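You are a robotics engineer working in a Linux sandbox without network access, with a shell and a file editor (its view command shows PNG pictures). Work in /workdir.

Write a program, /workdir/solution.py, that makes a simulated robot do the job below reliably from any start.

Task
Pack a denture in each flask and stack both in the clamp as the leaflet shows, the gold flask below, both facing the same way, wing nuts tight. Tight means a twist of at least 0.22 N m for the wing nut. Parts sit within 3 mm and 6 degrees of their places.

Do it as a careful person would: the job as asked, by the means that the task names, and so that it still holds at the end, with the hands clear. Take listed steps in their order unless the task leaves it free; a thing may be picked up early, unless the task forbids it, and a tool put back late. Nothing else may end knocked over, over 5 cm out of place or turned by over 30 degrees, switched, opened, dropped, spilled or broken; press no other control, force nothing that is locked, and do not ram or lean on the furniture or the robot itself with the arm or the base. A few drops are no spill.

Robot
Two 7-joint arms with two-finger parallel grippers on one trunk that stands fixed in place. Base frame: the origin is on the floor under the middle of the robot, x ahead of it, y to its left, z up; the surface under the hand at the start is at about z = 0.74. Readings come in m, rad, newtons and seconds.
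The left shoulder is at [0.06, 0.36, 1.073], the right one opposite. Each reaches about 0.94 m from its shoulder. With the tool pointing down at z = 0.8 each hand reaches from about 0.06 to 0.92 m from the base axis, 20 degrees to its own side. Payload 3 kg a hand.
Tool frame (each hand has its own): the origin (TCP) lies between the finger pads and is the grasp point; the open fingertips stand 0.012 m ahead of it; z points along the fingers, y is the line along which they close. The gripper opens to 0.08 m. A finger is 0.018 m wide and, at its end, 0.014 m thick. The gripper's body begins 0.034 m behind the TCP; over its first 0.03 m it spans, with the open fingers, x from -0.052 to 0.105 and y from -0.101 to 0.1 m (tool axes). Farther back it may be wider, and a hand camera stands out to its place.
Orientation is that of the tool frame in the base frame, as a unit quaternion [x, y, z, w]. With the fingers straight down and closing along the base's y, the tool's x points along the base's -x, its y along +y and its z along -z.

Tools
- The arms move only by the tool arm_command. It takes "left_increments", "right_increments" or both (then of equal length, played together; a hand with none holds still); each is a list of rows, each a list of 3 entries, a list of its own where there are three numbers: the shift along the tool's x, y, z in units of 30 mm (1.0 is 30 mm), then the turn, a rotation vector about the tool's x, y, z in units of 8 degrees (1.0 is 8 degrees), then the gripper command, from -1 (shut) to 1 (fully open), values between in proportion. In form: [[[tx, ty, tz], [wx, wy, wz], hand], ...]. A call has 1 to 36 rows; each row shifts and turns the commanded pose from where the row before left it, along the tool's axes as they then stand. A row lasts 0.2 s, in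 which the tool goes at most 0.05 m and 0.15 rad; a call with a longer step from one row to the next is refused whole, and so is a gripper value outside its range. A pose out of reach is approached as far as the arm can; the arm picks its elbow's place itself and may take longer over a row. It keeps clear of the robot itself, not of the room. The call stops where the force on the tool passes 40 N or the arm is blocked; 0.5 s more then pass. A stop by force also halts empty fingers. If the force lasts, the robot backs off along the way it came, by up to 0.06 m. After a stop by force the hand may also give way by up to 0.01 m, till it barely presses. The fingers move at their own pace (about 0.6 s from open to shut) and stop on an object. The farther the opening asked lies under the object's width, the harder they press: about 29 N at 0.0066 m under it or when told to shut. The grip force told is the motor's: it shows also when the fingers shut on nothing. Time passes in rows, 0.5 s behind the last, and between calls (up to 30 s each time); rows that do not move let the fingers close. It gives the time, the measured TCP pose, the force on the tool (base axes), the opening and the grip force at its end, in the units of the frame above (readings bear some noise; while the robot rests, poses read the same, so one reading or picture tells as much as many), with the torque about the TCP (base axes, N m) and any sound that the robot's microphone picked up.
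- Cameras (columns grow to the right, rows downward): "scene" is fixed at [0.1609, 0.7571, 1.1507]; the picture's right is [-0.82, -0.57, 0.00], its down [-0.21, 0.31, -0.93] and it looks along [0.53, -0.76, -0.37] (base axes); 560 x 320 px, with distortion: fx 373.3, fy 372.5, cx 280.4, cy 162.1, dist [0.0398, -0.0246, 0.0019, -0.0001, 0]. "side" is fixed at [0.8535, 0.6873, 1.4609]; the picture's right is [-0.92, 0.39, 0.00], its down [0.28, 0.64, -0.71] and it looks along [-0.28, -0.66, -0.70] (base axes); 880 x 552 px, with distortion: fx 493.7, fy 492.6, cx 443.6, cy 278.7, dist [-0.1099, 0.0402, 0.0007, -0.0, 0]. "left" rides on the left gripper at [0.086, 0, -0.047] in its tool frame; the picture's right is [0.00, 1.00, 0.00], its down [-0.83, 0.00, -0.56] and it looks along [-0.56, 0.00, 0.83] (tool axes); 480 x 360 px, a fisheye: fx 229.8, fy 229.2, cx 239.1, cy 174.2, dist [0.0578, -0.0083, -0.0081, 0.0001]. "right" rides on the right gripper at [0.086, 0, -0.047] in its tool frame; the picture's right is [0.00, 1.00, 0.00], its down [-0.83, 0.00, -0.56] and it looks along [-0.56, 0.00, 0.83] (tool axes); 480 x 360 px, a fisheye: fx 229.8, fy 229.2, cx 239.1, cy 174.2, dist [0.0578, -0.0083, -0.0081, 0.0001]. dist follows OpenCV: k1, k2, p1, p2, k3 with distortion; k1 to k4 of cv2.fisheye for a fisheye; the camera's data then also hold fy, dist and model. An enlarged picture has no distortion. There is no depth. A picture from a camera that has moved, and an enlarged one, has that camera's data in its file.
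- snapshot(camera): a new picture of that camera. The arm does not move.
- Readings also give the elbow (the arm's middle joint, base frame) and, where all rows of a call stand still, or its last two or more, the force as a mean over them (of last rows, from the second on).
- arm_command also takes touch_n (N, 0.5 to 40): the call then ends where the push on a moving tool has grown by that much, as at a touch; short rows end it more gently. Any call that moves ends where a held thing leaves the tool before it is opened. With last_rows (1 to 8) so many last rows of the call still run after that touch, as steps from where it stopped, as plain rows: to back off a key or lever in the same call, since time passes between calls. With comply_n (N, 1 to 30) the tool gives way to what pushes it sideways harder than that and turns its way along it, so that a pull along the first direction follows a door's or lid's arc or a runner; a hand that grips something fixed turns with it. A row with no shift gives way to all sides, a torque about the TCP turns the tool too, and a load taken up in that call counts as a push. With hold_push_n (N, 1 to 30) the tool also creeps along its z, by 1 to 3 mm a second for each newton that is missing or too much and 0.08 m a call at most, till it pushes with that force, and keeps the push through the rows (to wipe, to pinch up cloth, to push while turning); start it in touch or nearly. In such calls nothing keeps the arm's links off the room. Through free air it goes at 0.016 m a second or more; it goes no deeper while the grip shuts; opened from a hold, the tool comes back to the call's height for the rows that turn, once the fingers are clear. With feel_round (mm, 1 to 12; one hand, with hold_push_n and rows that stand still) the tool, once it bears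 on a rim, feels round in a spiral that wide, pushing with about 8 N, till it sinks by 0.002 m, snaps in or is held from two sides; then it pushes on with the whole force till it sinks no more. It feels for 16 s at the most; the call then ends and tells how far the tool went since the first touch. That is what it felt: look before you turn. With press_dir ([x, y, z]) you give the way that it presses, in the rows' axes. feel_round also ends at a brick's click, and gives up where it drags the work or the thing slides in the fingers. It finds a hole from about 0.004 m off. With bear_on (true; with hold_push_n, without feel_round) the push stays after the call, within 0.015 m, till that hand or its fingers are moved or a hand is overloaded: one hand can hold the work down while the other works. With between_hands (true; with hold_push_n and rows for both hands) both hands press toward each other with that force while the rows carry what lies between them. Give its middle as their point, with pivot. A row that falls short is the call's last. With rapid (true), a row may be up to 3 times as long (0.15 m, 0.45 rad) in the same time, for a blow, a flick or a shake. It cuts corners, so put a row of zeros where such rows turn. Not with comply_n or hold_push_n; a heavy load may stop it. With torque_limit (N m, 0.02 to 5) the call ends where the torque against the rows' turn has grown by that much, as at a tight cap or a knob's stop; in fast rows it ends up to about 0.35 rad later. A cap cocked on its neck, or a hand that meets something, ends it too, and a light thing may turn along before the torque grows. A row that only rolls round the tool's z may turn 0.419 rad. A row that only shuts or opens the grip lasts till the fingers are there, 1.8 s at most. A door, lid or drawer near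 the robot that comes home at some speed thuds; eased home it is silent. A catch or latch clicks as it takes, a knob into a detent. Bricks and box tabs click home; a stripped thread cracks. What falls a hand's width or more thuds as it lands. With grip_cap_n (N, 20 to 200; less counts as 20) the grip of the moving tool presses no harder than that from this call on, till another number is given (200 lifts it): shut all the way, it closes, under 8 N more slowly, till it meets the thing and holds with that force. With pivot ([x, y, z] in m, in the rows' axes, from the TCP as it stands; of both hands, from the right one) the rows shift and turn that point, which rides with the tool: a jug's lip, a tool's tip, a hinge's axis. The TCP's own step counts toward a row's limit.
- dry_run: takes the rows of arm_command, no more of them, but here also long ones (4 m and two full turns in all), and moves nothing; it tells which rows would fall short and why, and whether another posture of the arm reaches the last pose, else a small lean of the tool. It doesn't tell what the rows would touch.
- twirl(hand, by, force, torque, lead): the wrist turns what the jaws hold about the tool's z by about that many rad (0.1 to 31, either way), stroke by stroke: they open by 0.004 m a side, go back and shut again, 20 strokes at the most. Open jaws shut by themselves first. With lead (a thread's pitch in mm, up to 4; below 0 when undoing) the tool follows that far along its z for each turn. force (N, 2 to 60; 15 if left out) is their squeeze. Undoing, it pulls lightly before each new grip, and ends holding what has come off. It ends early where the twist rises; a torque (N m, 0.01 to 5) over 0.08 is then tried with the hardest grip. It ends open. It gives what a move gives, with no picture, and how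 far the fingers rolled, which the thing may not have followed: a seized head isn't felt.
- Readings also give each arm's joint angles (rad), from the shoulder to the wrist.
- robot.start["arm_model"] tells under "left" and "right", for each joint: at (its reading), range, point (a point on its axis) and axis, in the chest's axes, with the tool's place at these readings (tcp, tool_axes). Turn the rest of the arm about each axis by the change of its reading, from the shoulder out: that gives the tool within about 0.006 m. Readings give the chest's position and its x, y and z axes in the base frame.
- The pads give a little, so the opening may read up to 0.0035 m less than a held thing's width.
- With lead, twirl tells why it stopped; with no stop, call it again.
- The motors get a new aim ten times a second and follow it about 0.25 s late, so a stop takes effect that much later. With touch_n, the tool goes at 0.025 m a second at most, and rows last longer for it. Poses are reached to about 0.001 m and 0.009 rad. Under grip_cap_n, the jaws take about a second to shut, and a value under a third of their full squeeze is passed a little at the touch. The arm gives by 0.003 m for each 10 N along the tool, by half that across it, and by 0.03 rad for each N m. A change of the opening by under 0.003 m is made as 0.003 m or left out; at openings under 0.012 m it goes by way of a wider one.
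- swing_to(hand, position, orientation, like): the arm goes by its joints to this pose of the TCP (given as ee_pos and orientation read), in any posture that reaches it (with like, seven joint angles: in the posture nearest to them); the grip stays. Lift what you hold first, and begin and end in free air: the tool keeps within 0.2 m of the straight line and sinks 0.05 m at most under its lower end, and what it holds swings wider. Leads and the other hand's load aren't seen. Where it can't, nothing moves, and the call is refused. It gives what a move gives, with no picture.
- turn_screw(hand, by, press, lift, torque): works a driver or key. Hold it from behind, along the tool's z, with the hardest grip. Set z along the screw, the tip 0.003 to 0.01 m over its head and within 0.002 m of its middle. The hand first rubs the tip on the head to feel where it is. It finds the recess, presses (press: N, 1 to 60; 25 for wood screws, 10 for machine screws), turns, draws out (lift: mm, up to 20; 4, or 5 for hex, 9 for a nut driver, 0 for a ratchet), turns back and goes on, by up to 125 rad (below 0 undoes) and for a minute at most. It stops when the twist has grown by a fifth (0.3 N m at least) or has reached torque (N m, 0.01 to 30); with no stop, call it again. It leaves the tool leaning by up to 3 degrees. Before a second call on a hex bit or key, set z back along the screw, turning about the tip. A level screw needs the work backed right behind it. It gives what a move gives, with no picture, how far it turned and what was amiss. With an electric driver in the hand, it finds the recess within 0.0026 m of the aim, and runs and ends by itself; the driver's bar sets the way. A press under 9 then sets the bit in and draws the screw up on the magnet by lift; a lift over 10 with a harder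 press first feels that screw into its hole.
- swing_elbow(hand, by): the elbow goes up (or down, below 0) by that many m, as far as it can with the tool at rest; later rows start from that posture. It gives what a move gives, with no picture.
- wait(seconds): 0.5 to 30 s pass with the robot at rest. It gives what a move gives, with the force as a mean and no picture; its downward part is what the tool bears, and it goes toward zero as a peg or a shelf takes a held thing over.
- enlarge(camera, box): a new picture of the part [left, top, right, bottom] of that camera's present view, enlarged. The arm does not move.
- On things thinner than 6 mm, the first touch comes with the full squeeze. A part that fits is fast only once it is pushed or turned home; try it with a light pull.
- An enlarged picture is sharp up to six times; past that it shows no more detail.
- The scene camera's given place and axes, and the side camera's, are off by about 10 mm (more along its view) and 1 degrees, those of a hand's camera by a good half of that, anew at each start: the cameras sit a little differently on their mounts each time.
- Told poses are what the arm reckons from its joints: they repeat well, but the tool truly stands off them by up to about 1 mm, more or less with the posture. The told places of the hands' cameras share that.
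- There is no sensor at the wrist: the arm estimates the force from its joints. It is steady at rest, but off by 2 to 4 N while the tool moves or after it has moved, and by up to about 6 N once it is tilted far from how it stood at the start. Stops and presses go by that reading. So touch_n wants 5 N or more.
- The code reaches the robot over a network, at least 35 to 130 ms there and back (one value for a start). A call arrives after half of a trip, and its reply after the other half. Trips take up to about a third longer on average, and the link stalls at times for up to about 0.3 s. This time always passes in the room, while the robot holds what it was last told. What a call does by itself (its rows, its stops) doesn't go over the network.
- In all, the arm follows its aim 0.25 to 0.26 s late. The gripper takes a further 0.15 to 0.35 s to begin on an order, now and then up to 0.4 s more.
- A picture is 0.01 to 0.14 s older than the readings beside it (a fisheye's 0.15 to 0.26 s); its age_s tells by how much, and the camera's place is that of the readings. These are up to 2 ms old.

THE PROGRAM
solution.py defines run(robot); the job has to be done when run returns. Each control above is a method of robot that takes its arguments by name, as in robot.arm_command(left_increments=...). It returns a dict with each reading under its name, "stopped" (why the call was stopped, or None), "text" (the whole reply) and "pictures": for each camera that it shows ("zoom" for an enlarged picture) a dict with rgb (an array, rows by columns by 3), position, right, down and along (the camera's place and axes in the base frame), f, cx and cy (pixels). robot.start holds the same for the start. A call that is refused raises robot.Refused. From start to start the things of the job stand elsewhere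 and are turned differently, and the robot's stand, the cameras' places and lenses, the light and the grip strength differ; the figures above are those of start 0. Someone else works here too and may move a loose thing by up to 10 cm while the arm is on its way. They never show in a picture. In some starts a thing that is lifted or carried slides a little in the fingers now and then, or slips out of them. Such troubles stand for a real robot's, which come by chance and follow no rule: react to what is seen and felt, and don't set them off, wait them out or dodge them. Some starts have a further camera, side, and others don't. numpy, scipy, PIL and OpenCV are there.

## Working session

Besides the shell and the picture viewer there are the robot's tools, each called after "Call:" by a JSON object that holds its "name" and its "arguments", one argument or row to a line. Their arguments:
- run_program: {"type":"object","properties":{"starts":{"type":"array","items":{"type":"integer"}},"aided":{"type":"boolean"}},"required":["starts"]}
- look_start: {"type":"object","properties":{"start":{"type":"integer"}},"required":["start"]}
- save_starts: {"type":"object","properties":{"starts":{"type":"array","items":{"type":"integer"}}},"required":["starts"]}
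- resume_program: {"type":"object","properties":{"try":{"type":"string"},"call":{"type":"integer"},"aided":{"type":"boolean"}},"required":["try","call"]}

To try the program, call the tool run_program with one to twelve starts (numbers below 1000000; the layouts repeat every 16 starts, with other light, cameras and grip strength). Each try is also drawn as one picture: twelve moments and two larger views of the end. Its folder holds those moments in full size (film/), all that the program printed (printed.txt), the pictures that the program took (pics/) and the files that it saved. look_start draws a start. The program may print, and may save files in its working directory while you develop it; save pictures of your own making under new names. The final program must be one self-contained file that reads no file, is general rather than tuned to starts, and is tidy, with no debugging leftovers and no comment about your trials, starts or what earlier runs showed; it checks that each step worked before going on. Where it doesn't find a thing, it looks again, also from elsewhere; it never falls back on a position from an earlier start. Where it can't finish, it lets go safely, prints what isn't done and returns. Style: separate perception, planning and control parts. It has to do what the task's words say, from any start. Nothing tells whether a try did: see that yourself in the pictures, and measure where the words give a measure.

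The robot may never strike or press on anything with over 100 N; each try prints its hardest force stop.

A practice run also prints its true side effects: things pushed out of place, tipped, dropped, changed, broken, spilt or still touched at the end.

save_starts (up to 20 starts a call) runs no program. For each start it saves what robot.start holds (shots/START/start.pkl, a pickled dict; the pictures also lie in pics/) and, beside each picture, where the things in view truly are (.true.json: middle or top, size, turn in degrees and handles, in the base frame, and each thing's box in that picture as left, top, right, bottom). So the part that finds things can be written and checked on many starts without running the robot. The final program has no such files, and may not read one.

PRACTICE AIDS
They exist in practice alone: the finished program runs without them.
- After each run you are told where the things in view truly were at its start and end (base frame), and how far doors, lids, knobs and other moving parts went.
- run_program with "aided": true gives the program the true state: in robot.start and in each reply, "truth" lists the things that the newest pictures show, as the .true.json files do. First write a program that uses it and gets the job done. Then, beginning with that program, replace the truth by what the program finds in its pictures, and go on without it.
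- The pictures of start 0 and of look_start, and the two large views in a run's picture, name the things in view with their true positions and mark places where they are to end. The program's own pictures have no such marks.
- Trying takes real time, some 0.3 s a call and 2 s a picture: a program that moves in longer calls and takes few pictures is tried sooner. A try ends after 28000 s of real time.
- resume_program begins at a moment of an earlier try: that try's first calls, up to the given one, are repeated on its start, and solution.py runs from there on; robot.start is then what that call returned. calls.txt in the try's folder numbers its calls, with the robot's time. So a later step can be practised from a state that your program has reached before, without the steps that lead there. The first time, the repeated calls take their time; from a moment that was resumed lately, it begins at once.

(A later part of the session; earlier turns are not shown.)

```bash
cd /workdir && cat src/10_mesh.py src/20_vision.py src/22_camera.py
```

```text
# =============================================================================
# Shapes
# =============================================================================

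def mirrored(half):
    """An anticlockwise outline from its half with positive x, listed by growing y."""
    half = np.array(half, float)
    return np.vstack([half, half[::-1] * [-1, 1]])


def clipped_box(length, width, corner):
    x, y = length / 2, width / 2
    return mirrored([(x - corner, -y), (x, corner - y), (x, y - corner), (x - corner, y)])


def circle(radius, x=0.0, y=0.0, count=24):
    angles = np.arange(count) * 2 * np.pi / count
    radius *= 1 + (np.pi / count) ** 2 / 3
    return np.stack([x + radius * np.cos(angles), y + radius * np.sin(angles)], 1)


def inset(outline, amount):
    """An outline with each side moved inward by the amount."""
    after = unit(np.roll(outline, -1, 0) - outline) @ [[0, 1], [-1, 0]]
    before = np.roll(after, 1, 0)
    return outline + amount * (after + before) / (1 + (after * before).sum(1, keepdims=True))


def skin(rings, caps=(True, True)):
    """The faces that join rings of corners, each ring to the next."""
    faces = [np.array([low[i - 1], low[i], high[i], high[i - 1]])
             for low, high in zip(rings, rings[1:]) for i in range(len(low))]
    return faces + [rings[0][::-1]] * caps[0] + [rings[-1]] * caps[1]


def loft(outline, profile, caps=(True, True)):
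    """The faces swept by an outline along a profile of (inset, height) pairs."""
    return skin([np.c_[inset(outline, amount), np.full(len(outline), z)] for amount, z in profile], caps)


class Mesh:
    """A faceted body: triangles that hide things, and edges that show in pictures. Screens only hide."""

    def __init__(self, faces, screens=()):
        faces = [np.asarray(face) * MM for face in faces]
        self.triangles = np.array([face[[0, i, i + 1]] for face in faces for i in range(1, len(face) - 1)]
                                  + list(screens))
        edges = {}
        for face in faces:
            following = np.roll(face, -1, 0)
            normal = unit(np.cross(face, following).sum(0))
            for ends in zip(face, following):
                key = frozenset(tuple(np.round(end, 7)) for end in ends)
                edges.setdefault(key, [ends]).append(normal)
        self.ends = np.array([edge[0] for edge in edges.values()])
        self.normals = np.array([(edge[1], edge[-1]) for edge in edges.values()])
        self.bend = np.array([np.arccos(np.clip(edge[1] @ edge[2], -1, 1)) if len(edge) > 2 else np.pi / 2
                              for edge in edges.values()])
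        corners = self.ends.reshape(-1, 3)
        self.corners = np.unique(np.round(corners, 5), axis=0)
        self.middle = (corners.min(0) + corners.max(0)) / 2
        self.radius = np.linalg.norm(corners - self.middle, axis=1).max()

    @cached_property
    def surface(self):
        """Points that cover the body, about 3 mm apart."""
        points = []
        for triangle in self.triangles:
            count = int(np.ptp(triangle, axis=0).max() / (2.5 * MM)) + 1
            shares = np.array([(i, j, count - i - j) for i in range(count + 1) for j in range(count + 1 - i)])
            points.append(shares @ triangle / count)
        points = np.vstack([self.corners] + points)
        return points[np.unique(np.round(points / (3 * MM)), axis=0, return_index=True)[1]]

    def edge_points(self, eye, spacing):
        """Points on the edges that face the eye: place, direction, and whether on a contour."""
        facing = np.einsum("ekj,ej->ek", self.normals, eye - self.ends.mean(1)) > 0
        contour = facing[:, 0] != facing[:, 1]
        shown = contour | (facing.any(1) & (self.bend > 25 * DEG))
        starts, spans = self.ends[shown, 0], self.ends[shown, 1] - self.ends[shown, 0]
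        lengths = np.linalg.norm(spans, axis=1)
        reach = np.cumsum(lengths)
        along = np.arange(spacing / 2, reach[-1], spacing)
        edge = np.searchsorted(reach, along)
        share = 1 - (reach[edge] - along) / lengths[edge]
        return starts[edge] + spans[edge] * share[:, None], unit(spans)[edge], contour[shown][edge]


# =============================================================================
# Perception
# =============================================================================

EDGE_BINS = 12


def direction_bins(normals):
    return np.round(np.arctan2(normals[..., 1], normals[..., 0]) / np.pi * EDGE_BINS).astype(int) % EDGE_BINS


def nearness_maps(places, normals, size, reach):
    """For each edge direction, a map that falls from 1 on such an edge to 0 at the reach."""
    columns, rows = np.round(places).astype(int).T
    inside = (columns >= 0) & (columns < size[1]) & (rows >= 0) & (rows < size[0])
    angles = np.arctan2(normals[:, 1], normals[:, 0])
    maps = np.empty((EDGE_BINS, *size), np.float32)
    for index in range(EDGE_BINS):
        alike = inside & (abs(wrap(angles - index * np.pi / EDGE_BINS, np.pi)) < np.pi / EDGE_BINS)
        blank = np.ones(size, np.uint8)
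        blank[rows[alike], columns[alike]] = 0
        maps[index] = 1 - np.minimum(cv2.distanceTransform(blank, cv2.DIST_L2, 3) / reach, 1) ** 2
    return maps


def edge_keys(places, normals, scale):
    """Edge points as vectors whose distance weighs both place and direction."""
    x, y = normals.T
    return np.c_[places, scale * (x * x - y * y), scale * 2 * x * y]


def hidden(points, triangles):
    """Which points, seen from the origin, lie behind one of the triangles."""
    a, b, c = triangles.transpose(1, 0, 2)
    sides = np.stack([np.cross(b, c), np.cross(c, a), np.cross(a, b)])
    volumes = (sides[0] * a).sum(1)
    solid = abs(volumes) > 1e-12
    shares = (sides[:, solid] / volumes[solid, None]).astype(np.float32) @ points.T.astype(np.float32)
    behind = shares.sum(0) > 1 + 0.3 * MM / np.linalg.norm(points, axis=1)
    return ((shares.min(0) > 0) & behind).any(0)


class Picture:
    """A pinhole picture, its camera's pose, and the triangles known to block its view."""

    def __init__(self, rgb, focal, centre, pose, blockers=None):
        self.rgb, self.focal, self.centre, self.pose = rgb, focal, np.array(centre), pose
        self.blockers = np.zeros((0, 3, 3)) if blockers is None else blockers
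        self.size = rgb.shape[:2]

    @property
    def eye(self):
        return self.pose[:3, 3]

    def variant(self, blockers=(), frame=np.eye(4)):
        """The same picture with more blockers, told in another frame."""
        other = Picture(self.rgb, self.focal, self.centre, inverse(frame) @ self.pose,
                        apply(inverse(frame), np.concatenate([self.blockers, *blockers])))
        other.edges = self.edges
        return other

    def project(self, points):
        local = apply(inverse(self.pose), points)
        return self.focal * local[..., :2] / np.maximum(local[..., 2:], 1e-3) + self.centre

    def project_edges(self, points, directions):
        pixels = self.project(points)
        return pixels, unit(self.project(points + 0.1 * MM * directions) - pixels) @ [[0, 1], [-1, 0]]

    def rays(self, pixels):
        return np.c_[(pixels - self.centre) / self.focal, np.ones(len(pixels))] @ self.pose[:3, :3].T

    def on_level(self, pixels, z):
        rays = self.rays(pixels)
        return self.eye + rays * ((z - self.eye[2]) / np.minimum(rays[:, 2:], -1e-3))

    def contains(self, pixels, border=3):
        return ((pixels > border) & (pixels < np.array(self.size[::-1]) - 1 - border)).all(-1)

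    def scale_at(self, point):
        """Pixels per metre at a point."""
        return self.focal / max(apply(inverse(self.pose), point)[2], 0.01)

    @cached_property
    def edges(self):
        """Sub-pixel edge points: places, normals and weights."""
        image = cv2.GaussianBlur(np.sqrt(self.rgb.astype(np.float32) + 80), (0, 0), 0.9)
        grey = image.mean(2, keepdims=True)
        image = np.dstack([grey, cv2.GaussianBlur(image - grey, (0, 0), 0.8) * 0.7])
        gx, gy = cv2.Scharr(image, -1, 1, 0) / 32, cv2.Scharr(image, -1, 0, 1) / 32
        xx, yy, xy = (gx * gx).sum(2), (gy * gy).sum(2), (gx * gy).sum(2)
        strength = np.sqrt(np.hypot(xx - yy, 2 * xy))
        floor = max(3.0 * np.quantile(strength, 0.4), 0.025)
        strongest = cv2.dilate(strength, np.ones((9, 9), np.uint8))
        rows, columns = np.nonzero(strength > np.maximum(floor, 0.18 * strongest))
        slant, level = (cv2.GaussianBlur(part, (0, 0), 0.8)[rows, columns] for part in (2 * xy, xx - yy))
        angles = np.arctan2(slant, level) / 2
        normals = np.stack([np.cos(angles), np.sin(angles)], 1).astype(float)
        places = np.stack([columns, rows], 1).astype(float)
        here = strength[rows, columns]
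        before, after = (map_coordinates(strength, (places + step * normals).T[::-1], order=1) for step in (-1, 1))
        ridge = (here > before) & (here >= after) & (2 * here - before - after > 0.1 * here) & self.contains(places)
        offset = (after - before)[ridge] / (2 * (2 * here - before - after)[ridge])
        weights = np.clip(here[ridge] / floor - 0.7, 0, 2) / 2 * np.sqrt(here / strongest[rows, columns])[ridge]
        return places[ridge] + offset[:, None] * normals[ridge], normals[ridge], weights

    @cached_property
    def edge_tree(self):
        return cKDTree(edge_keys(*self.edges[:2], 2.5))

    @cached_property
    def edge_maps(self):
        """Nearness to edges, at half size."""
        return nearness_maps(self.edges[0] / 2, self.edges[1], (self.size[0] // 2, self.size[1] // 2), 2.5)

    def visible(self, points, triangles):
        """Which points lie in the picture and behind neither the triangles nor the blockers."""
        to_camera = inverse(self.pose)
        shown = self.contains(self.project(points))
        if shown.any():
            triangles = np.concatenate([triangles, self.blockers])
            pixels, corners = self.project(points[shown]), self.project(triangles)
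            near = ((corners.max(1) >= pixels.min(0)) & (corners.min(1) <= pixels.max(0))).all(1)
            shown[shown] = ~hidden(apply(to_camera, points[shown]), apply(to_camera, triangles[near]))
        return shown

    def visible_edges(self, mesh, pose, spacing=3.0):
        """The edge points of a mesh, in its own frame, that this picture can show."""
        step = min(spacing / self.scale_at(apply(pose, mesh.middle)), mesh.radius / 8)
        points, directions, contour = mesh.edge_points(apply(inverse(pose), self.eye), step)
        shown = self.visible(apply(pose, points), apply(pose, mesh.triangles))
        return points[shown], directions[shown], contour[shown]


@dataclass
class Fit:
    """A pose and the share of the mesh's visible edges that the pictures confirm there."""
    pose: np.ndarray
    score: float


def edge_equations(picture, outline, pose, reach):
    """Linearised distances from picture edges to the nearest model edges: matrix, gaps, weights."""
    points, directions = apply(pose, outline[0]), outline[1] @ pose[:3, :3].T
    if len(points) < 5:
        return np.zeros((0, 6)), np.zeros(0), np.zeros(0)
    pixels, normals = picture.project_edges(points, directions)
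    places, seen_normals, weights = picture.edges
    near = ((places > pixels.min(0) - reach) & (places < pixels.max(0) + reach)).all(1)
    tree = cKDTree(edge_keys(pixels, normals, reach + 2))
    apart, nearest = tree.query(edge_keys(places[near], seen_normals[near], reach + 2),
                                distance_upper_bound=np.hypot(reach, 2.0))
    found = np.isfinite(apart)
    nearest = nearest[found]
    points, pixels, normals = points[nearest], pixels[nearest], normals[nearest]
    gaps = ((places[near][found] - pixels) * normals).sum(1)
    depths = (points - picture.eye) @ picture.pose[:3, 2]
    slopes = np.c_[normals * picture.focal, -(normals * (pixels - picture.centre)).sum(1)] / depths[:, None]
    slopes = slopes @ picture.pose[:3, :3].T
    matrix = np.c_[slopes, np.cross(points - pose[:3, 3], slopes)]
    return matrix, gaps, weights[near][found] * np.maximum(1 - (gaps / reach) ** 2, 0) ** 2


def edge_score(pictures, outlines, pose):
    confirmed, total = 0.0, 5.0
    for picture, (points, directions, contour) in zip(pictures, outlines):
        if len(points):
            pixels, normals = picture.project_edges(apply(pose, points), directions @ pose[:3, :3].T)
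            apart = picture.edge_tree.query(edge_keys(pixels, normals, 2.5), distance_upper_bound=3.0)[0]
            weights = np.where(contour, 1.0, 0.4)
            confirmed += weights @ np.clip((2.6 - apart) / 1.2, 0, 1)
            total += weights.sum()
    return confirmed / total


def refine(views, pose, doubt, prior=None, reaches=(6, 4, 3, 2)):
    """Settle a body on the edges in (picture, mesh) views. Doubt is the prior's spread: 3 shifts, 3 turns."""
    prior = pose if prior is None else prior
    pictures, radius = [picture for picture, _ in views], views[0][1].radius
    stiffness = np.diag(1 / np.asarray(doubt, float) ** 2)
    outlines, outlined_at = None, None
    for reach in reaches:
        if outlines is None or np.linalg.norm(turn_between(outlined_at, pose)) > 2 * DEG \
                or distance(outlined_at, pose) > 1 * MM:
            outlines, outlined_at = [picture.visible_edges(mesh, pose) for picture, mesh in views], pose
        for _ in range(5):
            normal = stiffness.copy()
            pull = stiffness @ np.r_[prior[:3, 3] - pose[:3, 3], turn_between(pose, prior)]
            for picture, outline in zip(pictures, outlines):
                matrix, gaps, weights = edge_equations(picture, outline, pose, reach)
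                normal += 0.1 * (matrix.T * weights) @ matrix
                pull += 0.1 * (matrix.T * weights) @ gaps
            step = np.linalg.solve(normal, pull)
            pose = nudged(pose, step[:3], step[3:])
            if np.linalg.norm(step[:3]) + radius * np.linalg.norm(step[3:]) < 0.02 * MM:
                break
    return Fit(pose, edge_score(pictures, outlines, pose))


def edge_votes(picture, mesh, pose, moves):
    """How much of a mesh's outline falls on edges after each of the moves, and how much outline there is."""
    points, directions, contour = picture.visible_edges(mesh, pose, spacing=8.0)
    if len(points) < 8:
        return np.zeros(len(moves)), 0.0
    pixels, normals = picture.project_edges(apply(pose, points), directions @ pose[:3, :3].T)
    middle = apply(pose, points.mean(0))
    offsets = np.round((picture.project(middle + moves) - picture.project(middle)) / 2).astype(int)
    reach = min(abs(offsets).max(), 160)
    height, width = picture.edge_maps.shape[1:]
    votes = np.zeros((2 * reach + 1, 2 * reach + 1), np.float32)
    weights = np.where(contour, 1.0, 0.4).astype(np.float32)
    for (left, top), index, weight in zip(np.round(pixels / 2).astype(int) - reach, direction_bins(normals), weights):
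        patch = picture.edge_maps[index, max(top, 0):top + len(votes), max(left, 0):left + len(votes)]
        votes[max(-top, 0):height - top, max(-left, 0):width - left] += weight * patch
    columns, rows = np.clip(offsets + reach, 0, 2 * reach).T
    return votes[rows, columns], weights.sum()


def grid_moves(span, step, axes=np.eye(3)):
    """Moves that fill a box of the given half sides along the axes (rows)."""
    counts = np.round(np.array(span) / step).astype(int)
    return np.mgrid[tuple(slice(-n, n + 1) for n in counts)].reshape(len(counts), -1).T * step @ axes


def slide(views, pose, moves):
    """The move after which a body matches the (picture, mesh) views best."""
    votes, totals = zip(*(edge_votes(picture, mesh, pose, moves) for picture, mesh in views))
    shares = sum(votes) / (sum(totals) + 3)
    return Fit(nudged(pose, moves[shares.argmax()]), shares.max())


def locate(mesh, pictures, guesses, span, doubt, tries=3):
    """The best fit of a mesh within the span (half sides of a box) of any of the guessed poses."""
    views = [(picture, mesh) for picture in pictures]
    scale = max(picture.scale_at(guesses[0][:3, 3]) for picture in pictures)
    moves = grid_moves(span, max(2.5 / scale, max(span) / 50))
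    rough = sorted((slide(views, guess, moves) for guess in guesses), key=lambda fit: -fit.score)
    reaches = (6, 4, 3, 2) if scale * mesh.radius > 40 else (3, 2)
    return max((refine(views, fit.pose, doubt, reaches=reaches) for fit in rough[:tries]), key=lambda fit: fit.score)


NOMINAL_MOUNT = shift(0.0858, 0, -0.0474) @ turn(-26.81 * DEG, -26.81 * DEG, 87.08 * DEG)
FINGER_FRAME = shift(-0.45 * MM, 0.1 * MM) @ turn(y=-0.11 * DEG)
PALM = Mesh(loft(clipped_box(40, 200, 1), [(0, -70), (0, -34)]))


def calibrate_mount(shots):
    """Where a hand's camera sits on the tool, from (picture, finger gap) pairs posed on the nominal mount."""
    views = []
    for picture, gap in shots:
        soft_pads = [face + (0, side * (gap / MM / 2 + 0.6), 0) for side in (-1, 1)
                     for face in loft(clipped_box(19, 3.2, 0.1), [(0, -7), (0, 11)])]
        views.append((picture, Mesh(finger_faces(gap), np.concatenate([Mesh(soft_pads).triangles, PALM.triangles]))))
    along = unit(NOMINAL_MOUNT[:3, 3])
    moves = grid_moves([18 * MM] * 2, 0.25 * MM, np.array([np.cross(along, (0, 1, 0)), (0, 1, 0)]))
    rough = [max((slide([view], shift(*along * depth * MM), moves) for depth in range(-26, 27, 2)),
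                 key=lambda fit: fit.score) for view in views]
    doubt = [6 * MM] * 3 + [0.7 * DEG] * 3
    best = max((refine(views, fit.pose, doubt, np.eye(4), (20, 12, 8, 5, 3, 2)) for fit in rough),
               key=lambda fit: fit.score)
    return Fit(FINGER_FRAME @ inverse(best.pose) @ NOMINAL_MOUNT, best.score)
```

```bash
cd /workdir && cat src/24_survey.py src/26_stereo.py src/28_scene.py; cat dv.py t5.py
```

```text
BENCH = np.array([(0.26, -0.52), (0.98, 0.52)])      # the part of the table that is searched
CHART_CELL = 1.5 * MM
FLAT_DOUBT = [5 * MM, 5 * MM, 1.5 * MM, 0.05 * DEG, 0.05 * DEG, 5 * DEG]
FREE_DOUBT = [4 * MM] * 3 + [15 * DEG] * 3


@dataclass(eq=False)
class Thing:
    kind: Kind
    colour: str
    pose: np.ndarray
    score: float = 0.0

    @property
    def middle(self):
        return apply(self.pose, self.kind.mesh.middle)

    @property
    def footprint(self):
        return cv2.convexHull((apply(self.pose, self.kind.mesh.corners)[:, :2] / MM).astype(np.float32))

    def overlap(self, other):
        """The share of the smaller footprint that the other one covers."""
        shared = cv2.intersectConvexConvex(self.footprint, other.footprint)[0]
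        return shared / min(cv2.contourArea(self.footprint), cv2.contourArea(other.footprint))


def colour_masks(rgb):
    red, green, blue = np.moveaxis(np.log(rgb.astype(np.float32) + 8), -1, 0)
    warm, yellow = red - green, green - blue
    return {"gold": (yellow > 0.27) & (yellow > 1.5 * warm) & (warm > -0.05),
            "red": (warm > 0.25) & (warm > 2 * yellow),
            "blue": (warm + yellow < -0.22),
            "silver": (abs(warm) < 0.2) & (abs(yellow) < 0.22),
            "any": np.ones(warm.shape, bool)}


def colour_share(kind, colour, pose, pictures):
    """The share of a part's surface that shows the colour; glare in some of the pictures is allowed for."""
    radius, height = kind.swatch
    points = apply(pose, np.c_[circle(radius), np.full(24, height)] * MM)
    shares = [0.0]
    for picture in best_views(pictures, pose[:3, 3], 0.02, 6):
        columns, rows = np.round(picture.project(points[picture.visible(points, picture.blockers)])).astype(int).T
        if len(rows) > 5:
            shares.append(colour_masks(picture.rgb[rows, columns])[colour].mean())
    return max(shares)


def best_views(pictures, point, radius, count=4):
    """A few pictures that show a place whole, from near by and from different sides."""
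    rim = point + np.c_[circle(radius, count=8), np.zeros(8)]
    merits = {picture: picture.contains(picture.project(rim)).mean() - np.linalg.norm(picture.eye - point)
              for picture in pictures if picture.contains(picture.project(point))}
    chosen = []
    while merits and len(chosen) < count:
        chosen.append(max(merits, key=merits.get))
        del merits[chosen[-1]]
        for picture in merits:
            merits[picture] -= 0.1 * (distance(picture.pose, chosen[-1].pose) < 0.07)
    return chosen


def level_maps(picture, z, cell, reach):
    """A picture's edges laid on a level over the bench: nearness maps, coverage, and the first cell's index."""
    height, width = picture.size
    frame = (picture.on_level(np.array([(0, 0), (width, 0), (width, height), (0, height)]), z)[:, :2] - BENCH[0]) / cell
    limit = ((BENCH[1] - BENCH[0]) / cell).astype(int)
    first = np.clip(frame.min(0).astype(int), 0, limit - 2)
    size = tuple(np.clip(frame.max(0).astype(int), first + 2, limit) - first)[::-1]
    places, normals, weights = (part[picture.edges[2] > 0.15] for part in picture.edges)
    points = picture.on_level(places, z)[:, :2]
    tangents = picture.on_level(places + normals @ [[0, 1], [-1, 0]], z)[:, :2] - points
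    covered = cv2.fillConvexPoly(np.zeros(size, np.float32), np.round(frame - first).astype(np.int32), 1)
    maps = nearness_maps((points - BENCH[0]) / cell - first, tangents @ [[0, 1], [-1, 0]], size, reach)
    return maps, covered, first


def match_outline(maps, points, normals):
    """The mean edge nearness under an outline (in cells), for each place of its origin."""
    height, width = maps.shape[1:]
    pad = int(abs(points).max()) + 1
    votes = np.zeros((height + 2 * pad, width + 2 * pad), np.float32)
    for (x, y), index in zip(pad - np.round(points).astype(int), direction_bins(normals)):
        votes[y:y + height, x:x + width] += maps[index]
    return votes[pad:-pad, pad:-pad] / len(points)


def peaks(values, apart, floor, count):
    """Column and row of the highest separate peaks."""
    values, found = values.copy(), []
    while len(found) < count and values.max() > floor:
        found.append(cv2.minMaxLoc(values)[3])
        cv2.circle(values, found[-1], int(apart), 0, -1)
    return np.array(found, int).reshape(-1, 2)


def flat_guesses(kind, pictures):
    """Likely poses of a part that stands on the table, from the outline of its upper face."""
    size = ((BENCH[1] - BENCH[0]) / CHART_CELL).astype(int)[::-1]
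    chart, seen = np.zeros((EDGE_BINS, *size), np.float32), np.full(size, 0.1, np.float32)
    for picture in pictures:
        maps, covered, (left, top) = level_maps(picture, TABLE_Z + kind.level * MM, CHART_CELL, 3.0)
        window = np.s_[..., top:top + covered.shape[0], left:left + covered.shape[1]]
        chart[window] += maps
        seen[window] += covered
    chart /= np.maximum(seen, 1)
    points, directions, _ = kind.mesh.edge_points(np.array([0, 0, 9.0]), 2 * MM)
    on_face = np.flatnonzero(abs(points[:, 2] - kind.level * MM) < 1.5 * MM)
    on_face = on_face[np.linspace(0, len(on_face) - 1, 48).astype(int)]
    best, best_yaw = np.zeros(size, np.float32), np.zeros(size)
    for yaw in kind.yaws(np.pi / round(kind.mesh.radius / (1.6 * MM))):
        match = match_outline(chart, apply(turn(z=yaw), points[on_face])[:, :2] / CHART_CELL,
                              apply(turn(z=yaw + np.pi / 2), directions[on_face]))
        best_yaw[match > best] = yaw
        best = np.maximum(best, match)
    return [shift(*(BENCH[0] + cell * CHART_CELL), TABLE_Z) @ turn(z=best_yaw[cell[1], cell[0]])
            for cell in peaks(best, 20, 0.3, 3 * len(kind.colours) + 2)]


def ring_spots(picture, z):
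    """Places where a picture shows a washer's two rims, level or leaning, with the strength of each."""
    maps, _, first = level_maps(picture, z, MM, 2.2)
    rims = np.vstack([circle(11.7, count=24), circle(5.1, count=14)])
    best = 0
    for squash, angle in [(1, 0)] + list(itertools.product((0.85, 0.7, 0.55), np.arange(6) * np.pi / 6)):
        spin = turn(z=angle)[:2, :2].T
        best = np.maximum(best, match_outline(maps, rims * (1, squash) @ spin, rims * (squash, 1) @ spin))
    return [(np.r_[BENCH[0] + (cell + first) * MM, z], best[cell[1], cell[0]]) for cell in peaks(best, 10, 0.45, 6)]


def colour_spots(picture, colour, z, known):
    """Places where a picture shows a small patch of the colour that no known thing accounts for."""
    mask = colour_masks(cv2.blur(picture.rgb, (3, 3)))[colour].astype(np.float32)
    for thing in known:
        if thing.colour == colour and picture.contains(picture.project(thing.middle), -150):
            hull = cv2.convexHull(np.round(picture.project(apply(thing.pose, thing.kind.mesh.corners))).astype(np.int32))
            cv2.fillConvexPoly(mask, hull, 0)
            cv2.polylines(mask, [hull], True, 0, 5)
    size = 7 * MM * picture.focal / (picture.eye[2] - z)
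    patch = cv2.GaussianBlur(mask, (0, 0), size) - cv2.GaussianBlur(mask, (0, 0), 2.5 * size)
    pixels = peaks(patch, 3 * size, 0.15, 8)
    return list(zip(picture.on_level(pixels, z), patch[pixels[:, 1], pixels[:, 0]]))


def stances(kind, upright_only=False):
    """Ways in which a small part may stand, lean or lie, as turns about its middle."""
    tilts = [(0, 1)] if upright_only else {WASHER: [(20, 6), (38, 10), (55, 12)], SPRING: [(20, 6), (90, 24)],
                                           NUT: [(22, 6)]}[kind]
    turns = [turn(z=way) @ turn(x=tilt * DEG) @ turn(z=yaw - way) for tilt, count in tilts
             for way in np.arange(count) * 2 * np.pi / count for yaw in kind.yaws(15 * DEG)]
    if kind is NUT and not upright_only:
        turns += [turn(z=way * DEG) @ turn(x=tilt * DEG) for way in range(0, 360, 15) for tilt in (105, 180)]
    return [way @ shift(*-kind.mesh.middle) for way in turns]


def fit_small(kind, pictures, middle, span):
    """Fit a spring, washer or nut near a point, standing if that explains the pictures."""
    upright = locate(kind.mesh, pictures, [shift(*middle) @ way for way in stances(kind, True)], span,
                     FREE_DOUBT[:3] + [0.05 * DEG] * 2 + FREE_DOUBT[5:], tries=2)
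    if upright.score > 0.8:
        return upright
    other = locate(kind.mesh, pictures, [shift(*middle) @ way for way in stances(kind)], span, FREE_DOUBT, tries=4)
    return other if other.score > upright.score + 0.03 and tilt_of(other.pose) > 6 * DEG else upright


def small_fits(kind, pictures, known, z=TABLE_Z + 10 * MM):
    spots = [spot for picture in pictures for spot in
             (ring_spots(picture, z) if kind is WASHER else colour_spots(picture, kind.colours[0], z, known))]
    tried = []
    for point, _ in sorted(spots, key=lambda spot: -spot[1]):
        probe = Thing(kind, "", shift(*point))
        taken = any(probe.overlap(thing) > 0.7 for thing in known if thing.kind not in (BOARD, CLAMP, DISC))
        on_bench = (point[:2] > BENCH[0]).all() and (point[:2] < BENCH[1]).all()
        if on_bench and not taken and len(tried) < 10 and all(np.linalg.norm(point - old) > 14 * MM for old in tried):
            tried.append(point)
            views = best_views(pictures, point, 20 * MM)
            if views:
                yield fit_small(kind, views, point, [10 * MM] * 3)


def flat_fits(kind, pictures):
    for guess in flat_guesses(kind, pictures[::3] if len(pictures) > 12 else pictures):
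        views = best_views(pictures, guess[:3, 3], min(kind.mesh.radius, 0.08), 3)
        if views and max(colour_share(kind, colour, guess, pictures) for colour in kind.colours) > 0.3:
            yaws = {BOARD: (0, 180), DENTURE: range(0, 360, 10)}.get(kind, (0,))
            yield locate(kind.mesh, views, [guess @ turn(z=yaw * DEG) for yaw in yaws], (5 * MM, 5 * MM, 0), FLAT_DOUBT)


def candidates(kind, pictures, known):
    """All that looks like a part of this kind."""
    for fit in small_fits(kind, pictures, known) if kind.small else flat_fits(kind, pictures):
        colour = next((colour for colour in kind.colours if colour_share(kind, colour, fit.pose, pictures) > 0.4), None)
        if colour:
            yield Thing(kind, colour, fit.pose, fit.score)


def stereo_points(main, others):
    """Points on whatever has edges or print, found by laying the pictures on level after level."""
    def grey(picture):
        return cv2.pyrDown(np.sqrt(picture.rgb.mean(2, dtype=np.float32) + 20))

    def mean(image):
        return cv2.blur(image, (7, 7))

    image, sources = grey(main), [grey(other) for other in others]
    height, width = image.shape
    frame = np.float32([(0, 0), (width, 0), (width, height), (0, height)])
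    variance = mean(image * image) - mean(image) ** 2
    depth = main.eye[2] - TABLE_Z
    levels = main.eye[2] - 1 / np.linspace(1 / (depth + 0.01), 1 / (depth - 0.22), 90)
    matches = np.ones((len(levels), height, width), np.float32)
    for match, z in zip(matches, levels):
        for other, source in zip(others, sources):
            warp = cv2.getPerspectiveTransform(np.float32(other.project(main.on_level(2 * frame, z)) / 2), frame)
            laid = cv2.warpPerspective(source, warp, (width, height))
            spread = np.maximum(variance * (mean(laid * laid) - mean(laid) ** 2), 1e-6)
            alike = (mean(image * laid) - mean(image) * mean(laid)) / np.sqrt(spread)
            np.minimum(match, alike * (cv2.erode(laid, np.ones((9, 9))) > 0), out=match)
    best = matches.argmax(0)
    rival = np.where(abs(np.arange(len(levels))[:, None, None] - best) > 5, matches, 0).max(0)
    on_edge = np.hypot(cv2.Sobel(image, -1, 1, 0), cv2.Sobel(image, -1, 0, 1)) > 1.5
    sure = (matches.max(0) > np.maximum(0.86, rival + 0.08)) & (variance > 0.04) & (matches[0] != 0)
    index = cv2.filterSpeckles(np.where(sure, best, -9).astype(np.int16), -9, 60, 2)[0]
    rows, columns = np.nonzero((index >= 0) & on_edge)
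    return main.on_level(2.0 * np.c_[columns, rows], levels[index[rows, columns], None])


def highest(points, cell):
    """The highest of the points in each square of a grid."""
    points = points[np.argsort(-points[:, 2], kind="stable")]
    return points[np.unique(np.round(points[:, :2] / cell) @ (1e4, 1), return_index=True)[1]]


class Scene:
    """What is known of the bench."""

    def __init__(self):
        self.clamp = None
        self.stack = []                     # parts fitted in the clamp
        self.loose = []                     # parts still to fit, and the peg board
        self.doubtful = []                  # further things that look like small parts
        self.clutter = np.zeros((0, 3))     # points on everything else

    @property
    def things(self):
        return ([self.clamp] if self.clamp else []) + self.stack + self.loose

    def move_clamp(self, pose):
        if self.clamp is None:
            self.clamp = Thing(CLAMP, "silver", pose)
        change = nearest_twin(CLAMP, pose, self.clamp.pose) @ inverse(self.clamp.pose)
        for thing in [self.clamp] + self.stack:
            thing.pose = change @ thing.pose

    def read_survey(self, triples):
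        """Replace what is known of the loose things by what the triples of pictures show."""
        pictures = [picture for triple in triples for picture in triple]
        self.loose, self.doubtful = [], []
        for kind in KINDS:
            wanted = list(kind.colours)
            for thing in self.stack:
                if thing.kind is kind:
                    wanted.remove(thing.colour)
            found = list(candidates(kind, pictures, self.things)) if wanted else []
            for thing in sorted(found, key=lambda thing: -thing.score):
                rivals = [other for other in self.things + self.doubtful if other.kind.small == kind.small]
                if thing.score < (0.35 if kind.small else 0.6) or any(
                        thing.overlap(other) > 0.6 for other in rivals if other.kind not in (CLAMP, BOARD)):
                    continue
                if thing.colour not in wanted:
                    self.doubtful += [thing] * kind.small
                    continue
                wanted.remove(thing.colour)
                if kind is CLAMP:
                    self.move_clamp(thing.pose)
                else:
                    self.loose.append(thing)
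        self.read_clutter(np.vstack([stereo_points(triple[0], triple[1:]) for triple in triples]))

    def read_clutter(self, points):
        """Keep the points that belong to no known thing."""
        points = points[points[:, 2] > TABLE_Z + 6 * MM]
        if self.things:
            known = np.vstack([apply(thing.pose, thing.kind.mesh.surface) for thing in self.things])
            points = points[cKDTree(known[:, :2]).query(points[:, :2])[0] > 14 * MM]
        self.clutter = highest(points, 5 * MM)

    def obstacles(self, without=None):
        """Points on top of everything, and columns under the high ones."""
        tops = highest(np.vstack([self.clutter] + [apply(thing.pose, thing.kind.mesh.surface)
                                                   for thing in self.things if thing is not without]), 3 * MM)
        columns = (highest(tops, 6 * MM)[:, None] - np.outer(np.arange(1, 16), (0, 0, 0.014))).reshape(-1, 3)
        return np.vstack([tops, columns[columns[:, 2] > TABLE_Z + 0.008]])

    def blockers(self, subject):
        """The triangles of the things that may hide the subject."""
        return [apply(thing.pose, thing.kind.mesh.triangles) for thing in self.things
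                if thing is not subject and not (subject.kind is POST and thing.kind is CLAMP)
                and np.linalg.norm(thing.middle - subject.middle) < thing.kind.mesh.radius + 0.1]

    def rider_of(self, thing):
        """A small part that rests on the thing, if there is one."""
        return next((other for other in self.loose
                     if other.kind.small and not thing.kind.small and other.overlap(thing) > 0.03), None)


def nearest_twin(kind, pose, reference):
    """Of the poses in which a part looks the same, the one turned most like the reference."""
    angle = yaw_of(inverse(pose) @ reference)
    return pose @ turn(z=angle - wrap(angle, kind.period) if kind.period else angle)


from lib import *
import pickle,glob,json,time
from mont import mont
np.set_printoptions(precision=3,suppress=True,linewidth=200)
def told(z): return pose_of(Rotation.from_matrix(np.stack([z['right'],z['down'],z['along']],1)).as_matrix(),z['position'])
def load(run,start='*'):
    d=glob.glob(f'/workdir/runs/{run:03d}_start{start}')[0]
    L=pickle.load(open(d+'/log.pkl','rb')); fs=sorted(glob.glob(d+'/pics/*zoom.png'),key=lambda f:int(f.split('/')[-1].split('_')[0]))
    out=[]
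    for z,f in zip(L,fs):
        p=Picture(cv2.imread(f)[:,:,::-1].copy(),z['f'],(z['cx'],z['cy']),told(z)); p.z=z; p.told=told(z); out.append(p)
    return out
def draw(p,items=(),edges=False,k=2,gamma=0.75):
    im=cv2.resize((255*(p.rgb[:,:,::-1]/255.)**gamma).astype(np.uint8),None,fx=k,fy=k,interpolation=cv2.INTER_CUBIC)
    if edges:
        for (x,y),w in zip(p.edges[0],p.edges[2]): im[int((y+.5)*k),int((x+.5)*k)]=(255,int(255*(1-w)),0)
    for mesh,pose in items:
        pts,_,c=p.visible_edges(mesh,pose)
        for (x,y),cc in zip(p.project(apply(pose,pts)),c):
            X,Y=int((x+.5)*k),int((y+.5)*k); im[Y-(k>1):Y+1,X-(k>1):X+1]=(0,0,255) if cc else (0,200,0)
    return im
def ortho(p,pose,half,res=0.2):
    n=int(2*half/res); g=(np.arange(n)-n/2+.5)*res*MM; X,Y=np.meshgrid(g,-g)
    uv=p.project(apply(pose,np.dstack([X,Y,0*X]))).astype(np.float32)
    im=cv2.remap(p.rgb[:,:,::-1].copy(),uv[...,0],uv[...,1],cv2.INTER_CUBIC)
    im=(255*(im/255.)**0.75).astype(np.uint8)
    for a in range(-int(half//10)*10,int(half)+1,10):
        for b in range(-int(half//10)*10,int(half)+1,10):
            cv2.drawMarker(im,(int(n/2+a/res),int(n/2-b/res)),(0,0,255),cv2.MARKER_CROSS,9 if a==0 and b==0 else 3)
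    return im
def vec(x): return shift(*(np.array(x[:3])*MM))@turn(*(np.array(x[3:6])*DEG))
def unvec(T): return np.r_[T[:3,3]/MM,Rotation.from_matrix(T[:3,:3]).as_rotvec()/DEG]
MOUNT0=vec([85.8,0,-47.4,-26.81,-26.81,87.08])
def survey(st):
    C=pickle.load(open('/workdir/tmp/mounts.pkl','rb')); out=[]
    for p in load(8+(st>7),st):
        if p.z['tag']=='survey':
            p.tool=pose_of((p.told@inverse(MOUNT0))[:3,:3],p.z['ee']); p.pose=p.tool@C[st,p.z['side']]; out.append(p)
    return out
def truth(st):
    T={}
    for f in glob.glob(f'/workdir/shots/{st}/pics/*.true.json'):
        for t in json.load(open(f))['things']: T[t['name'],tuple(t['centre'])]=t
    return list(T.values())
def mosaic(S,x=(0.28,0.96),y=(-0.52,0.56),res=1.0,z=0.745):
    X,Y=np.meshgrid(np.arange(*x,res*MM),np.arange(*y,res*MM),indexing='ij'); P=np.dstack([X,Y,0*X+z])
    best=np.full(X.shape,9.); M=np.zeros(X.shape+(3,),np.uint8)
    for p in S:
        uv=p.project(P).astype(np.float32); d=np.hypot(X-p.eye[0],Y-p.eye[1])+9*~p.contains(uv,0)
        im=cv2.remap(p.rgb[:,:,::-1].copy(),uv[...,0],uv[...,1],cv2.INTER_LINEAR); m=d<best; M[m]=im[m]; best[m]=d[m]
    return (255*(M/255.)**0.75).astype(np.uint8)
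def calibrated(run,st):
    C=pickle.load(open('/workdir/tmp/mounts.pkl','rb')); L=load(run,st)
    for p in L:
        p.tool=pose_of((p.told@inverse(MOUNT0))[:3,:3],p.z['ee']); p.pose=p.cam=p.tool@C[st,p.z['side']]
        p.blockers=apply(p.tool,np.concatenate([PALM.triangles,Mesh(finger_faces(p.z['gap'])).triangles]))
    return L
def kind_of(name): return next(k for k in KINDS if k.name.split()[-1] in name)
def true_things(st):
    return [Thing(kind_of(t['name']),'',shift(*t['centre'][:2],.74)@turn(z=t['yaw']*DEG)@shift(y=-.001*('denture' in t['name']))) for t in truth(st) if not kind_of(t['name']).small]
def scene(st):
    T,cl=pickle.load(open(f'/workdir/tmp/scene{st}.pkl','rb')); sc=Scene(); T=[Thing(KINDS[k],c,p,s) for k,c,p,s in T]; sc.clamp=T[0]; sc.loose=T[1:]; sc.clutter=cl; return sc
from dv import *
import sys
if len(sys.argv)==1:
    for p in calibrated(10,13)[::4]+calibrated(6,0)[::6]+calibrated(7,0)[-8:]:
        P=Posture(p.z['side'],p.tool); q=p.z['q']; print(p.z['side'],round(P.roll+ROLL_MIDDLE,2),q[6],'|',round(P.stretch,3),round(np.sqrt(UPPER_ARM**2+FOREARM**2+2*UPPER_ARM*FOREARM*np.cos(q[3]-.467)),3),end='; ')
for st in map(int,sys.argv[1:]):
    J=Job.__new__(Job); sc=J.scene=scene(st); out=[]; t=time.time()
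    d=lambda tr:f"{tr.side[0]}{tr.cost:.0f}/{np.arccos(-tr.tool[2,2].clip(-1))/DEG:.0f}" if tr else 'NONE'
    for step in leaflet_steps():
        th=next(x for x in sc.loose if x.kind is step.kind and x.colour==step.colour); seat=J.seat_of(step); s=th.kind.name.split()[-1][:3]+':'
        r=sc.rider_of(th)
        if r:
            tr=plan_detour(r,None,sc.obstacles(r),False); s+='R'+d(tr)+' '
            if tr: r.pose=tr.target
        tg=twins(th.kind if sc.stack else CLAMP,seat)
        tr=plan_transfer(th,tg,sc.obstacles(th),th.kind is NUT)
        if not tr:
            tr=plan_detour(th,seat,sc.obstacles(th),th.kind is NUT); s+='D'+d(tr)+'>'
            if tr: th.pose=tr.target; tr=plan_transfer(th,tg,sc.obstacles(th),th.kind is NUT)
        if not tr or tr.cost>5.5 or s[-1]!=':': out.append(s+d(tr))
        th.pose=tr.target if tr else seat; sc.loose.remove(th); sc.stack.append(th)
    print(st,f'{time.time()-t:.0f}s',*out,flush=True)
```

View /workdir/start0/pics/000_side.png

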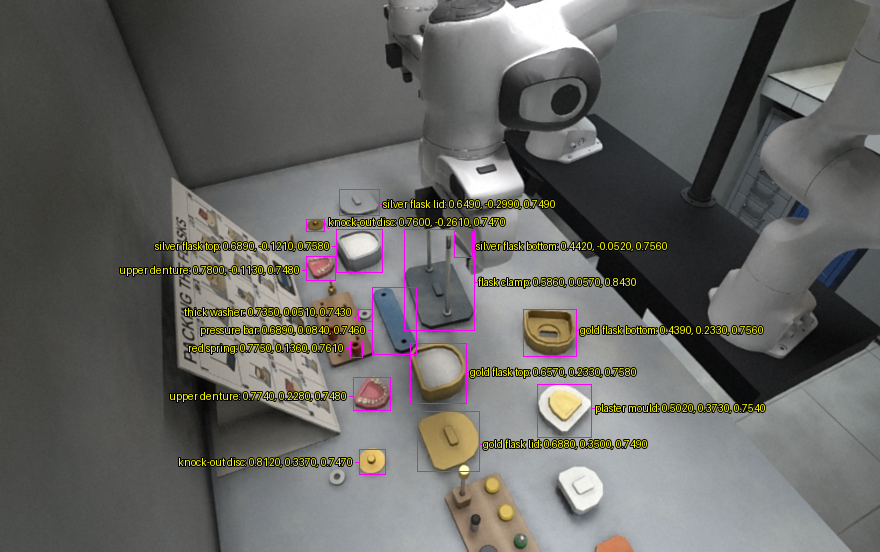

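```bash
cd /workdir && cat dev/basic.py; cat solution.py | head -80; ls dev runs shots/13 shots/13/pics; cat mont.py ed.py
```

```text
import numpy as np, cv2, json, pickle, time
from scipy.spatial.transform import Rotation as Rot
def Rz(a): return Rot.from_rotvec([0,0,a]).as_matrix()
def Ry(a): return Rot.from_rotvec([0,a,0]).as_matrix()
def Rx(a): return Rot.from_rotvec([a,0,0]).as_matrix()
DOWN=np.diag([-1.,1,-1])
rad=np.radians
class Arm:
    def __init__(s,robot,side):
        s.r=robot; s.side=side; s.last=robot.start; s.grip=s.last[side+'_finger_gap']/0.04-1; s.sync()
    def sync(s):
        s.p=np.array(s.last[s.side+'_ee_pos']); s.R=Rot.from_quat(s.last[s.side+'_orientation']).as_matrix()
    def rows(s,p,R,step=0.045,turn=0.14):
        p=np.array(p,float); dv=Rot.from_matrix(s.R.T@R).as_rotvec()
        n=int(max(1,np.ceil(np.linalg.norm(p-s.p)/step),np.ceil(np.linalg.norm(dv)/turn)))
        out=[];Rc=s.R.copy()
        for i in range(n):
            out.append([(Rc.T@(p-s.p)/n/0.03).tolist(),(dv/n/rad(8)).tolist(),float(np.clip(s.grip,-1,1))])
            Rc=Rc@Rot.from_rotvec(dv/n).as_matrix()
        return out
    def go(s,p,R=None,step=0.045,turn=0.14,**kw):
        rows=s.rows(p,s.R if R is None else R,step,turn)
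        for i in range(0,len(rows),36):
            s.last=s.r.arm_command(**{s.side+'_increments':rows[i:i+36]},**kw)
            if s.last['stopped']: print('STOP',s.last['stopped']); break
        s.sync(); return s.last
    def jaw(s,w,**kw):
        s.grip=w/0.04-1
        s.last=s.r.arm_command(**{s.side+'_increments':[[[0,0,0],[0,0,0],s.grip]]},**kw); s.sync(); return s.last
CAM=np.array([0.086,0,-0.047])
def fish(pic,P):
    d=np.atleast_2d(P)-pic['position']
    x,y,z=d@pic['right'],d@pic['down'],d@pic['along']
    r=np.hypot(x,y); th=np.arctan2(r,z); k=pic['dist']
    td=th*(1+k[0]*th**2+k[1]*th**4+k[2]*th**6+k[3]*th**8)
    return np.stack([pic['f']*td*x/r+pic['cx'],pic['fy']*td*y/r+pic['cy']],1)
def zoom_at(robot,side,pic,P,radius):
    u=fish(pic,P)[0]; h=max(radius/np.linalg.norm(np.array(P)-pic['position'])*pic['f'],30)
    return robot.enlarge(camera=side,box=[float(u[0]-h),float(u[1]-h),float(u[0]+h),float(u[1]+h)])
CAMR=np.array([[0,-0.8262,-0.5635],[1,0,0],[0,-0.5635,0.8262]])
def aim(eye,target,az=None):
    eye=np.array(eye,float); a=np.array(target,float)-eye; a/=np.linalg.norm(a)
    if az is None: az=np.arctan2(a[1],a[0])
    r=np.array([-np.sin(az),np.cos(az),0]); r-=a*(r@a); r/=np.linalg.norm(r); d=np.cross(a,r)
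    R=np.stack([r,d,a],1)@CAMR.T
    R=Rot.from_matrix(R).as_matrix()
    return eye-R@CAM,R
def zoom_at(robot,side,pic,P,radius):
    u=fish(pic,P)[0]; h=max(radius/np.linalg.norm(np.array(P)-pic['position'])*pic['f'],36)
    u=np.clip(u,h,[480-h,360-h])
    return robot.enlarge(camera=side,box=[float(u[0]-h),float(u[1]-h),float(u[0]+h),float(u[1]+h)])
LOG=[]
def keep(r,side,tag,arm):
    z=dict(r['pictures']['zoom']); z.pop('rgb'); z.update(side=side,tag=tag,gap=arm.last[side+'_finger_gap'],q=arm.last[side+'_joint angles'],ee=arm.last[side+'_ee_pos'],ori=arm.last[side+'_orientation']); LOG.append(z)
    pickle.dump(LOG,open('log.pkl','wb'))
import numpy as np, cv2, json, pickle, time
from scipy.spatial.transform import Rotation as Rot
def Rz(a): return Rot.from_rotvec([0,0,a]).as_matrix()
def Ry(a): return Rot.from_rotvec([0,a,0]).as_matrix()
def Rx(a): return Rot.from_rotvec([a,0,0]).as_matrix()
DOWN=np.diag([-1.,1,-1])
rad=np.radians
class Arm:
    def __init__(s,robot,side):
        s.r=robot; s.side=side; s.last=robot.start; s.grip=s.last[side+'_finger_gap']/0.04-1; s.sync()
    def sync(s):
        s.p=np.array(s.last[s.side+'_ee_pos']); s.R=Rot.from_quat(s.last[s.side+'_orientation']).as_matrix()
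    def rows(s,p,R,step=0.045,turn=0.14):
        p=np.array(p,float); dv=Rot.from_matrix(s.R.T@R).as_rotvec()
        n=int(max(1,np.ceil(np.linalg.norm(p-s.p)/step),np.ceil(np.linalg.norm(dv)/turn)))
        out=[];Rc=s.R.copy()
        for i in range(n):
            out.append([(Rc.T@(p-s.p)/n/0.03).tolist(),(dv/n/rad(8)).tolist(),float(np.clip(s.grip,-1,1))])
            Rc=Rc@Rot.from_rotvec(dv/n).as_matrix()
        return out
    def go(s,p,R=None,step=0.045,turn=0.14,**kw):
        rows=s.rows(p,s.R if R is None else R,step,turn)
        for i in range(0,len(rows),36):
            s.last=s.r.arm_command(**{s.side+'_increments':rows[i:i+36]},**kw)
            if s.last['stopped']: print('STOP',s.last['stopped']); break
        s.sync(); return s.last
    def jaw(s,w,**kw):
        s.grip=w/0.04-1
        s.last=s.r.arm_command(**{s.side+'_increments':[[[0,0,0],[0,0,0],s.grip]]},**kw); s.sync(); return s.last
CAM=np.array([0.086,0,-0.047])
def fish(pic,P):
    d=np.atleast_2d(P)-pic['position']
    x,y,z=d@pic['right'],d@pic['down'],d@pic['along']
    r=np.hypot(x,y); th=np.arctan2(r,z); k=pic['dist']
    td=th*(1+k[0]*th**2+k[1]*th**4+k[2]*th**6+k[3]*th**8)
    return np.stack([pic['f']*td*x/r+pic['cx'],pic['fy']*td*y/r+pic['cy']],1)
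def zoom_at(robot,side,pic,P,radius):
    u=fish(pic,P)[0]; h=max(radius/np.linalg.norm(np.array(P)-pic['position'])*pic['f'],30)
    return robot.enlarge(camera=side,box=[float(u[0]-h),float(u[1]-h),float(u[0]+h),float(u[1]+h)])
CAMR=np.array([[0,-0.8262,-0.5635],[1,0,0],[0,-0.5635,0.8262]])
def aim(eye,target,az=None):
    eye=np.array(eye,float); a=np.array(target,float)-eye; a/=np.linalg.norm(a)
    if az is None: az=np.arctan2(a[1],a[0])
    r=np.array([-np.sin(az),np.cos(az),0]); r-=a*(r@a); r/=np.linalg.norm(r); d=np.cross(a,r)
    R=np.stack([r,d,a],1)@CAMR.T
    R=Rot.from_matrix(R).as_matrix()
    return eye-R@CAM,R
def zoom_at(robot,side,pic,P,radius):
    u=fish(pic,P)[0]; h=max(radius/np.linalg.norm(np.array(P)-pic['position'])*pic['f'],36)
    u=np.clip(u,h,[480-h,360-h])
    return robot.enlarge(camera=side,box=[float(u[0]-h),float(u[1]-h),float(u[0]+h),float(u[1]+h)])
LOG=[]
def keep(r,side,tag,arm):
    z=dict(r['pictures']['zoom']); z.pop('rgb'); z.update(side=side,tag=tag,gap=arm.last[side+'_finger_gap'],q=arm.last[side+'_joint angles'],ee=arm.last[side+'_ee_pos'],ori=arm.last[side+'_orientation']); LOG.append(z)
    pickle.dump(LOG,open('log.pkl','wb'))
def run(robot):
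    A={s:Arm(robot,s) for s in ('left','right')}
    A['right'].go([0.42,-0.40,1.05],DOWN)
    a=A['left']; s='left'
    T={'nut':([.487,-.002,.75],.03),'lying':([.79,-.083,.748],.03),'spring':([.852,.013,.76],.03),'washer':([.895,.338,.744],.03),'bar':([.745,.017,.746],.1),'clamp':([.65,.024,.75],.11),'board':([.833,.017,.75],.1),'tipa':([.647,-.037,.93],.035),'tipb':([.652,.085,.93],.035)}
    def shots(eye,target,names,az=None):
        p,R=aim(eye,target,az); a.go(p,R); print(np.round(a.p-p,4),a.p); a.go(a.p)
        pic=robot.snapshot(camera=s)['pictures'][s]
        for n in names: keep(zoom_at(robot,s,pic,*T[n]),s,n,a)
    shots([.42,.1,1.05],[.6,.03,.75],['nut','clamp','tipa','tipb'],0)
    shots([.36,.1,.90],[.487,0,.75],['nut'],-.5)
    shots([.33,0,.86],[.487,0,.75],['nut'],0)
    shots([.35,-.1,.90],[.487,0,.75],['nut'],.5)
    shots([.42,-.08,1.05],[.6,.0,.75],['nut','clamp','tipa','tipb'],0.2)
    shots([.54,.02,1.04],[.72,.02,.8],['tipa','tipb','clamp','bar','spring','lying','board'],0)
    shots([.68,-.09,1.05],[.8,-.05,.8],['bar','spring','lying','board'],0)
    shots([.68,.12,1.05],[.8,.08,.8],['bar','spring','lying','board','washer'],0)
    shots([.65,.24,1.05],[.65,.05,.8],['tipa','tipb','clamp','bar'])
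    shots([.68,.30,1.02],[.895,.338,.744],['washer'],0)
    shots([.76,.32,.92],[.895,.338,.744],['washer'],0)
    a.go([.6,.28,1.05],DOWN); a.go([.6,.28,.9],DOWN)
    for d in ([0,0,0],[0,0,0],[.2,0,0],[.2,0,0],[.5,0,0],[-.5,0,0],[0,.3,0],[0,1,0],[0,-1,0],[0,0,-.5],[0,0,-20],[0,0,-20],[0,0,0],[0,0,20],[3,3,0],[0,0,-10]):
        p=a.p.copy(); a.go(p+np.array(d)/1000,DOWN)
        print(d,np.round((a.p-p)*1000-d,2),np.round(Rot.from_matrix(a.R@DOWN.T).as_rotvec()*1000,1),np.round(a.last['left_force'],1),np.round(a.last['left_ft_torque'],2),a.last['time'])
dev:
basic.py

runs:
002_start0
003_start0
004_start0
005_start7
006_start0
007_start0
007_start2
008_start0
008_start1
008_start2
008_start3
008_start4
008_start5
008_start6
008_start7
009_start10
009_start11
009_start12
009_start13
009_start14
009_start15
009_start8
009_start9
010_start13

shots/13:
pics
start.pkl

shots/13/pics:
000_left.json
000_left.png
000_left.true.json
000_right.json
000_right.png
000_right.true.json
000_scene.json
000_scene.png
000_scene.true.json
000_side.json
000_side.png
000_side.true.json
import sys, cv2, numpy as np
def mont(files, cols, out, scale=1.0, labels=None):
    ims=[cv2.imread(f) if isinstance(f,str) else f for f in files]
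    h=max(i.shape[0] for i in ims); w=max(i.shape[1] for i in ims)
    rows=(len(ims)+cols-1)//cols
    M=np.zeros((rows*h,cols*w,3),np.uint8)
    for k,i in enumerate(ims):
        M[k//cols*h:k//cols*h+i.shape[0], k%cols*w:k%cols*w+i.shape[1]]=i
        if labels: cv2.putText(M,str(labels[k]),(k%cols*w+3,k//cols*h+16),0,0.55,(0,255,255),1)
    if scale!=1: M=cv2.resize(M,None,fx=scale,fy=scale,interpolation=cv2.INTER_AREA if scale<1 else cv2.INTER_CUBIC)
    cv2.imwrite(out,M)
if __name__=='__main__':
    import os
    mont(sys.argv[4:],int(sys.argv[2]),sys.argv[1],float(sys.argv[3]),[os.path.basename(f)[:-4] for f in sys.argv[4:]])
def sub(f,a,b,n=1):
    f='/workdir/src/'+f; s=open(f).read(); assert s.count(a)>=1,(f,a[:60]); assert n==0 or s.count(a)==n,(f,a[:60],s.count(a)); open(f,'w').write(s.replace(a,b))
def span(f,a,b,new):
    f='/workdir/src/'+f; s=open(f).read(); i=s.index(a); j=s.index(b,i+1) if b else len(s); open(f,'w').write(s[:i]+new+s[j:])
```

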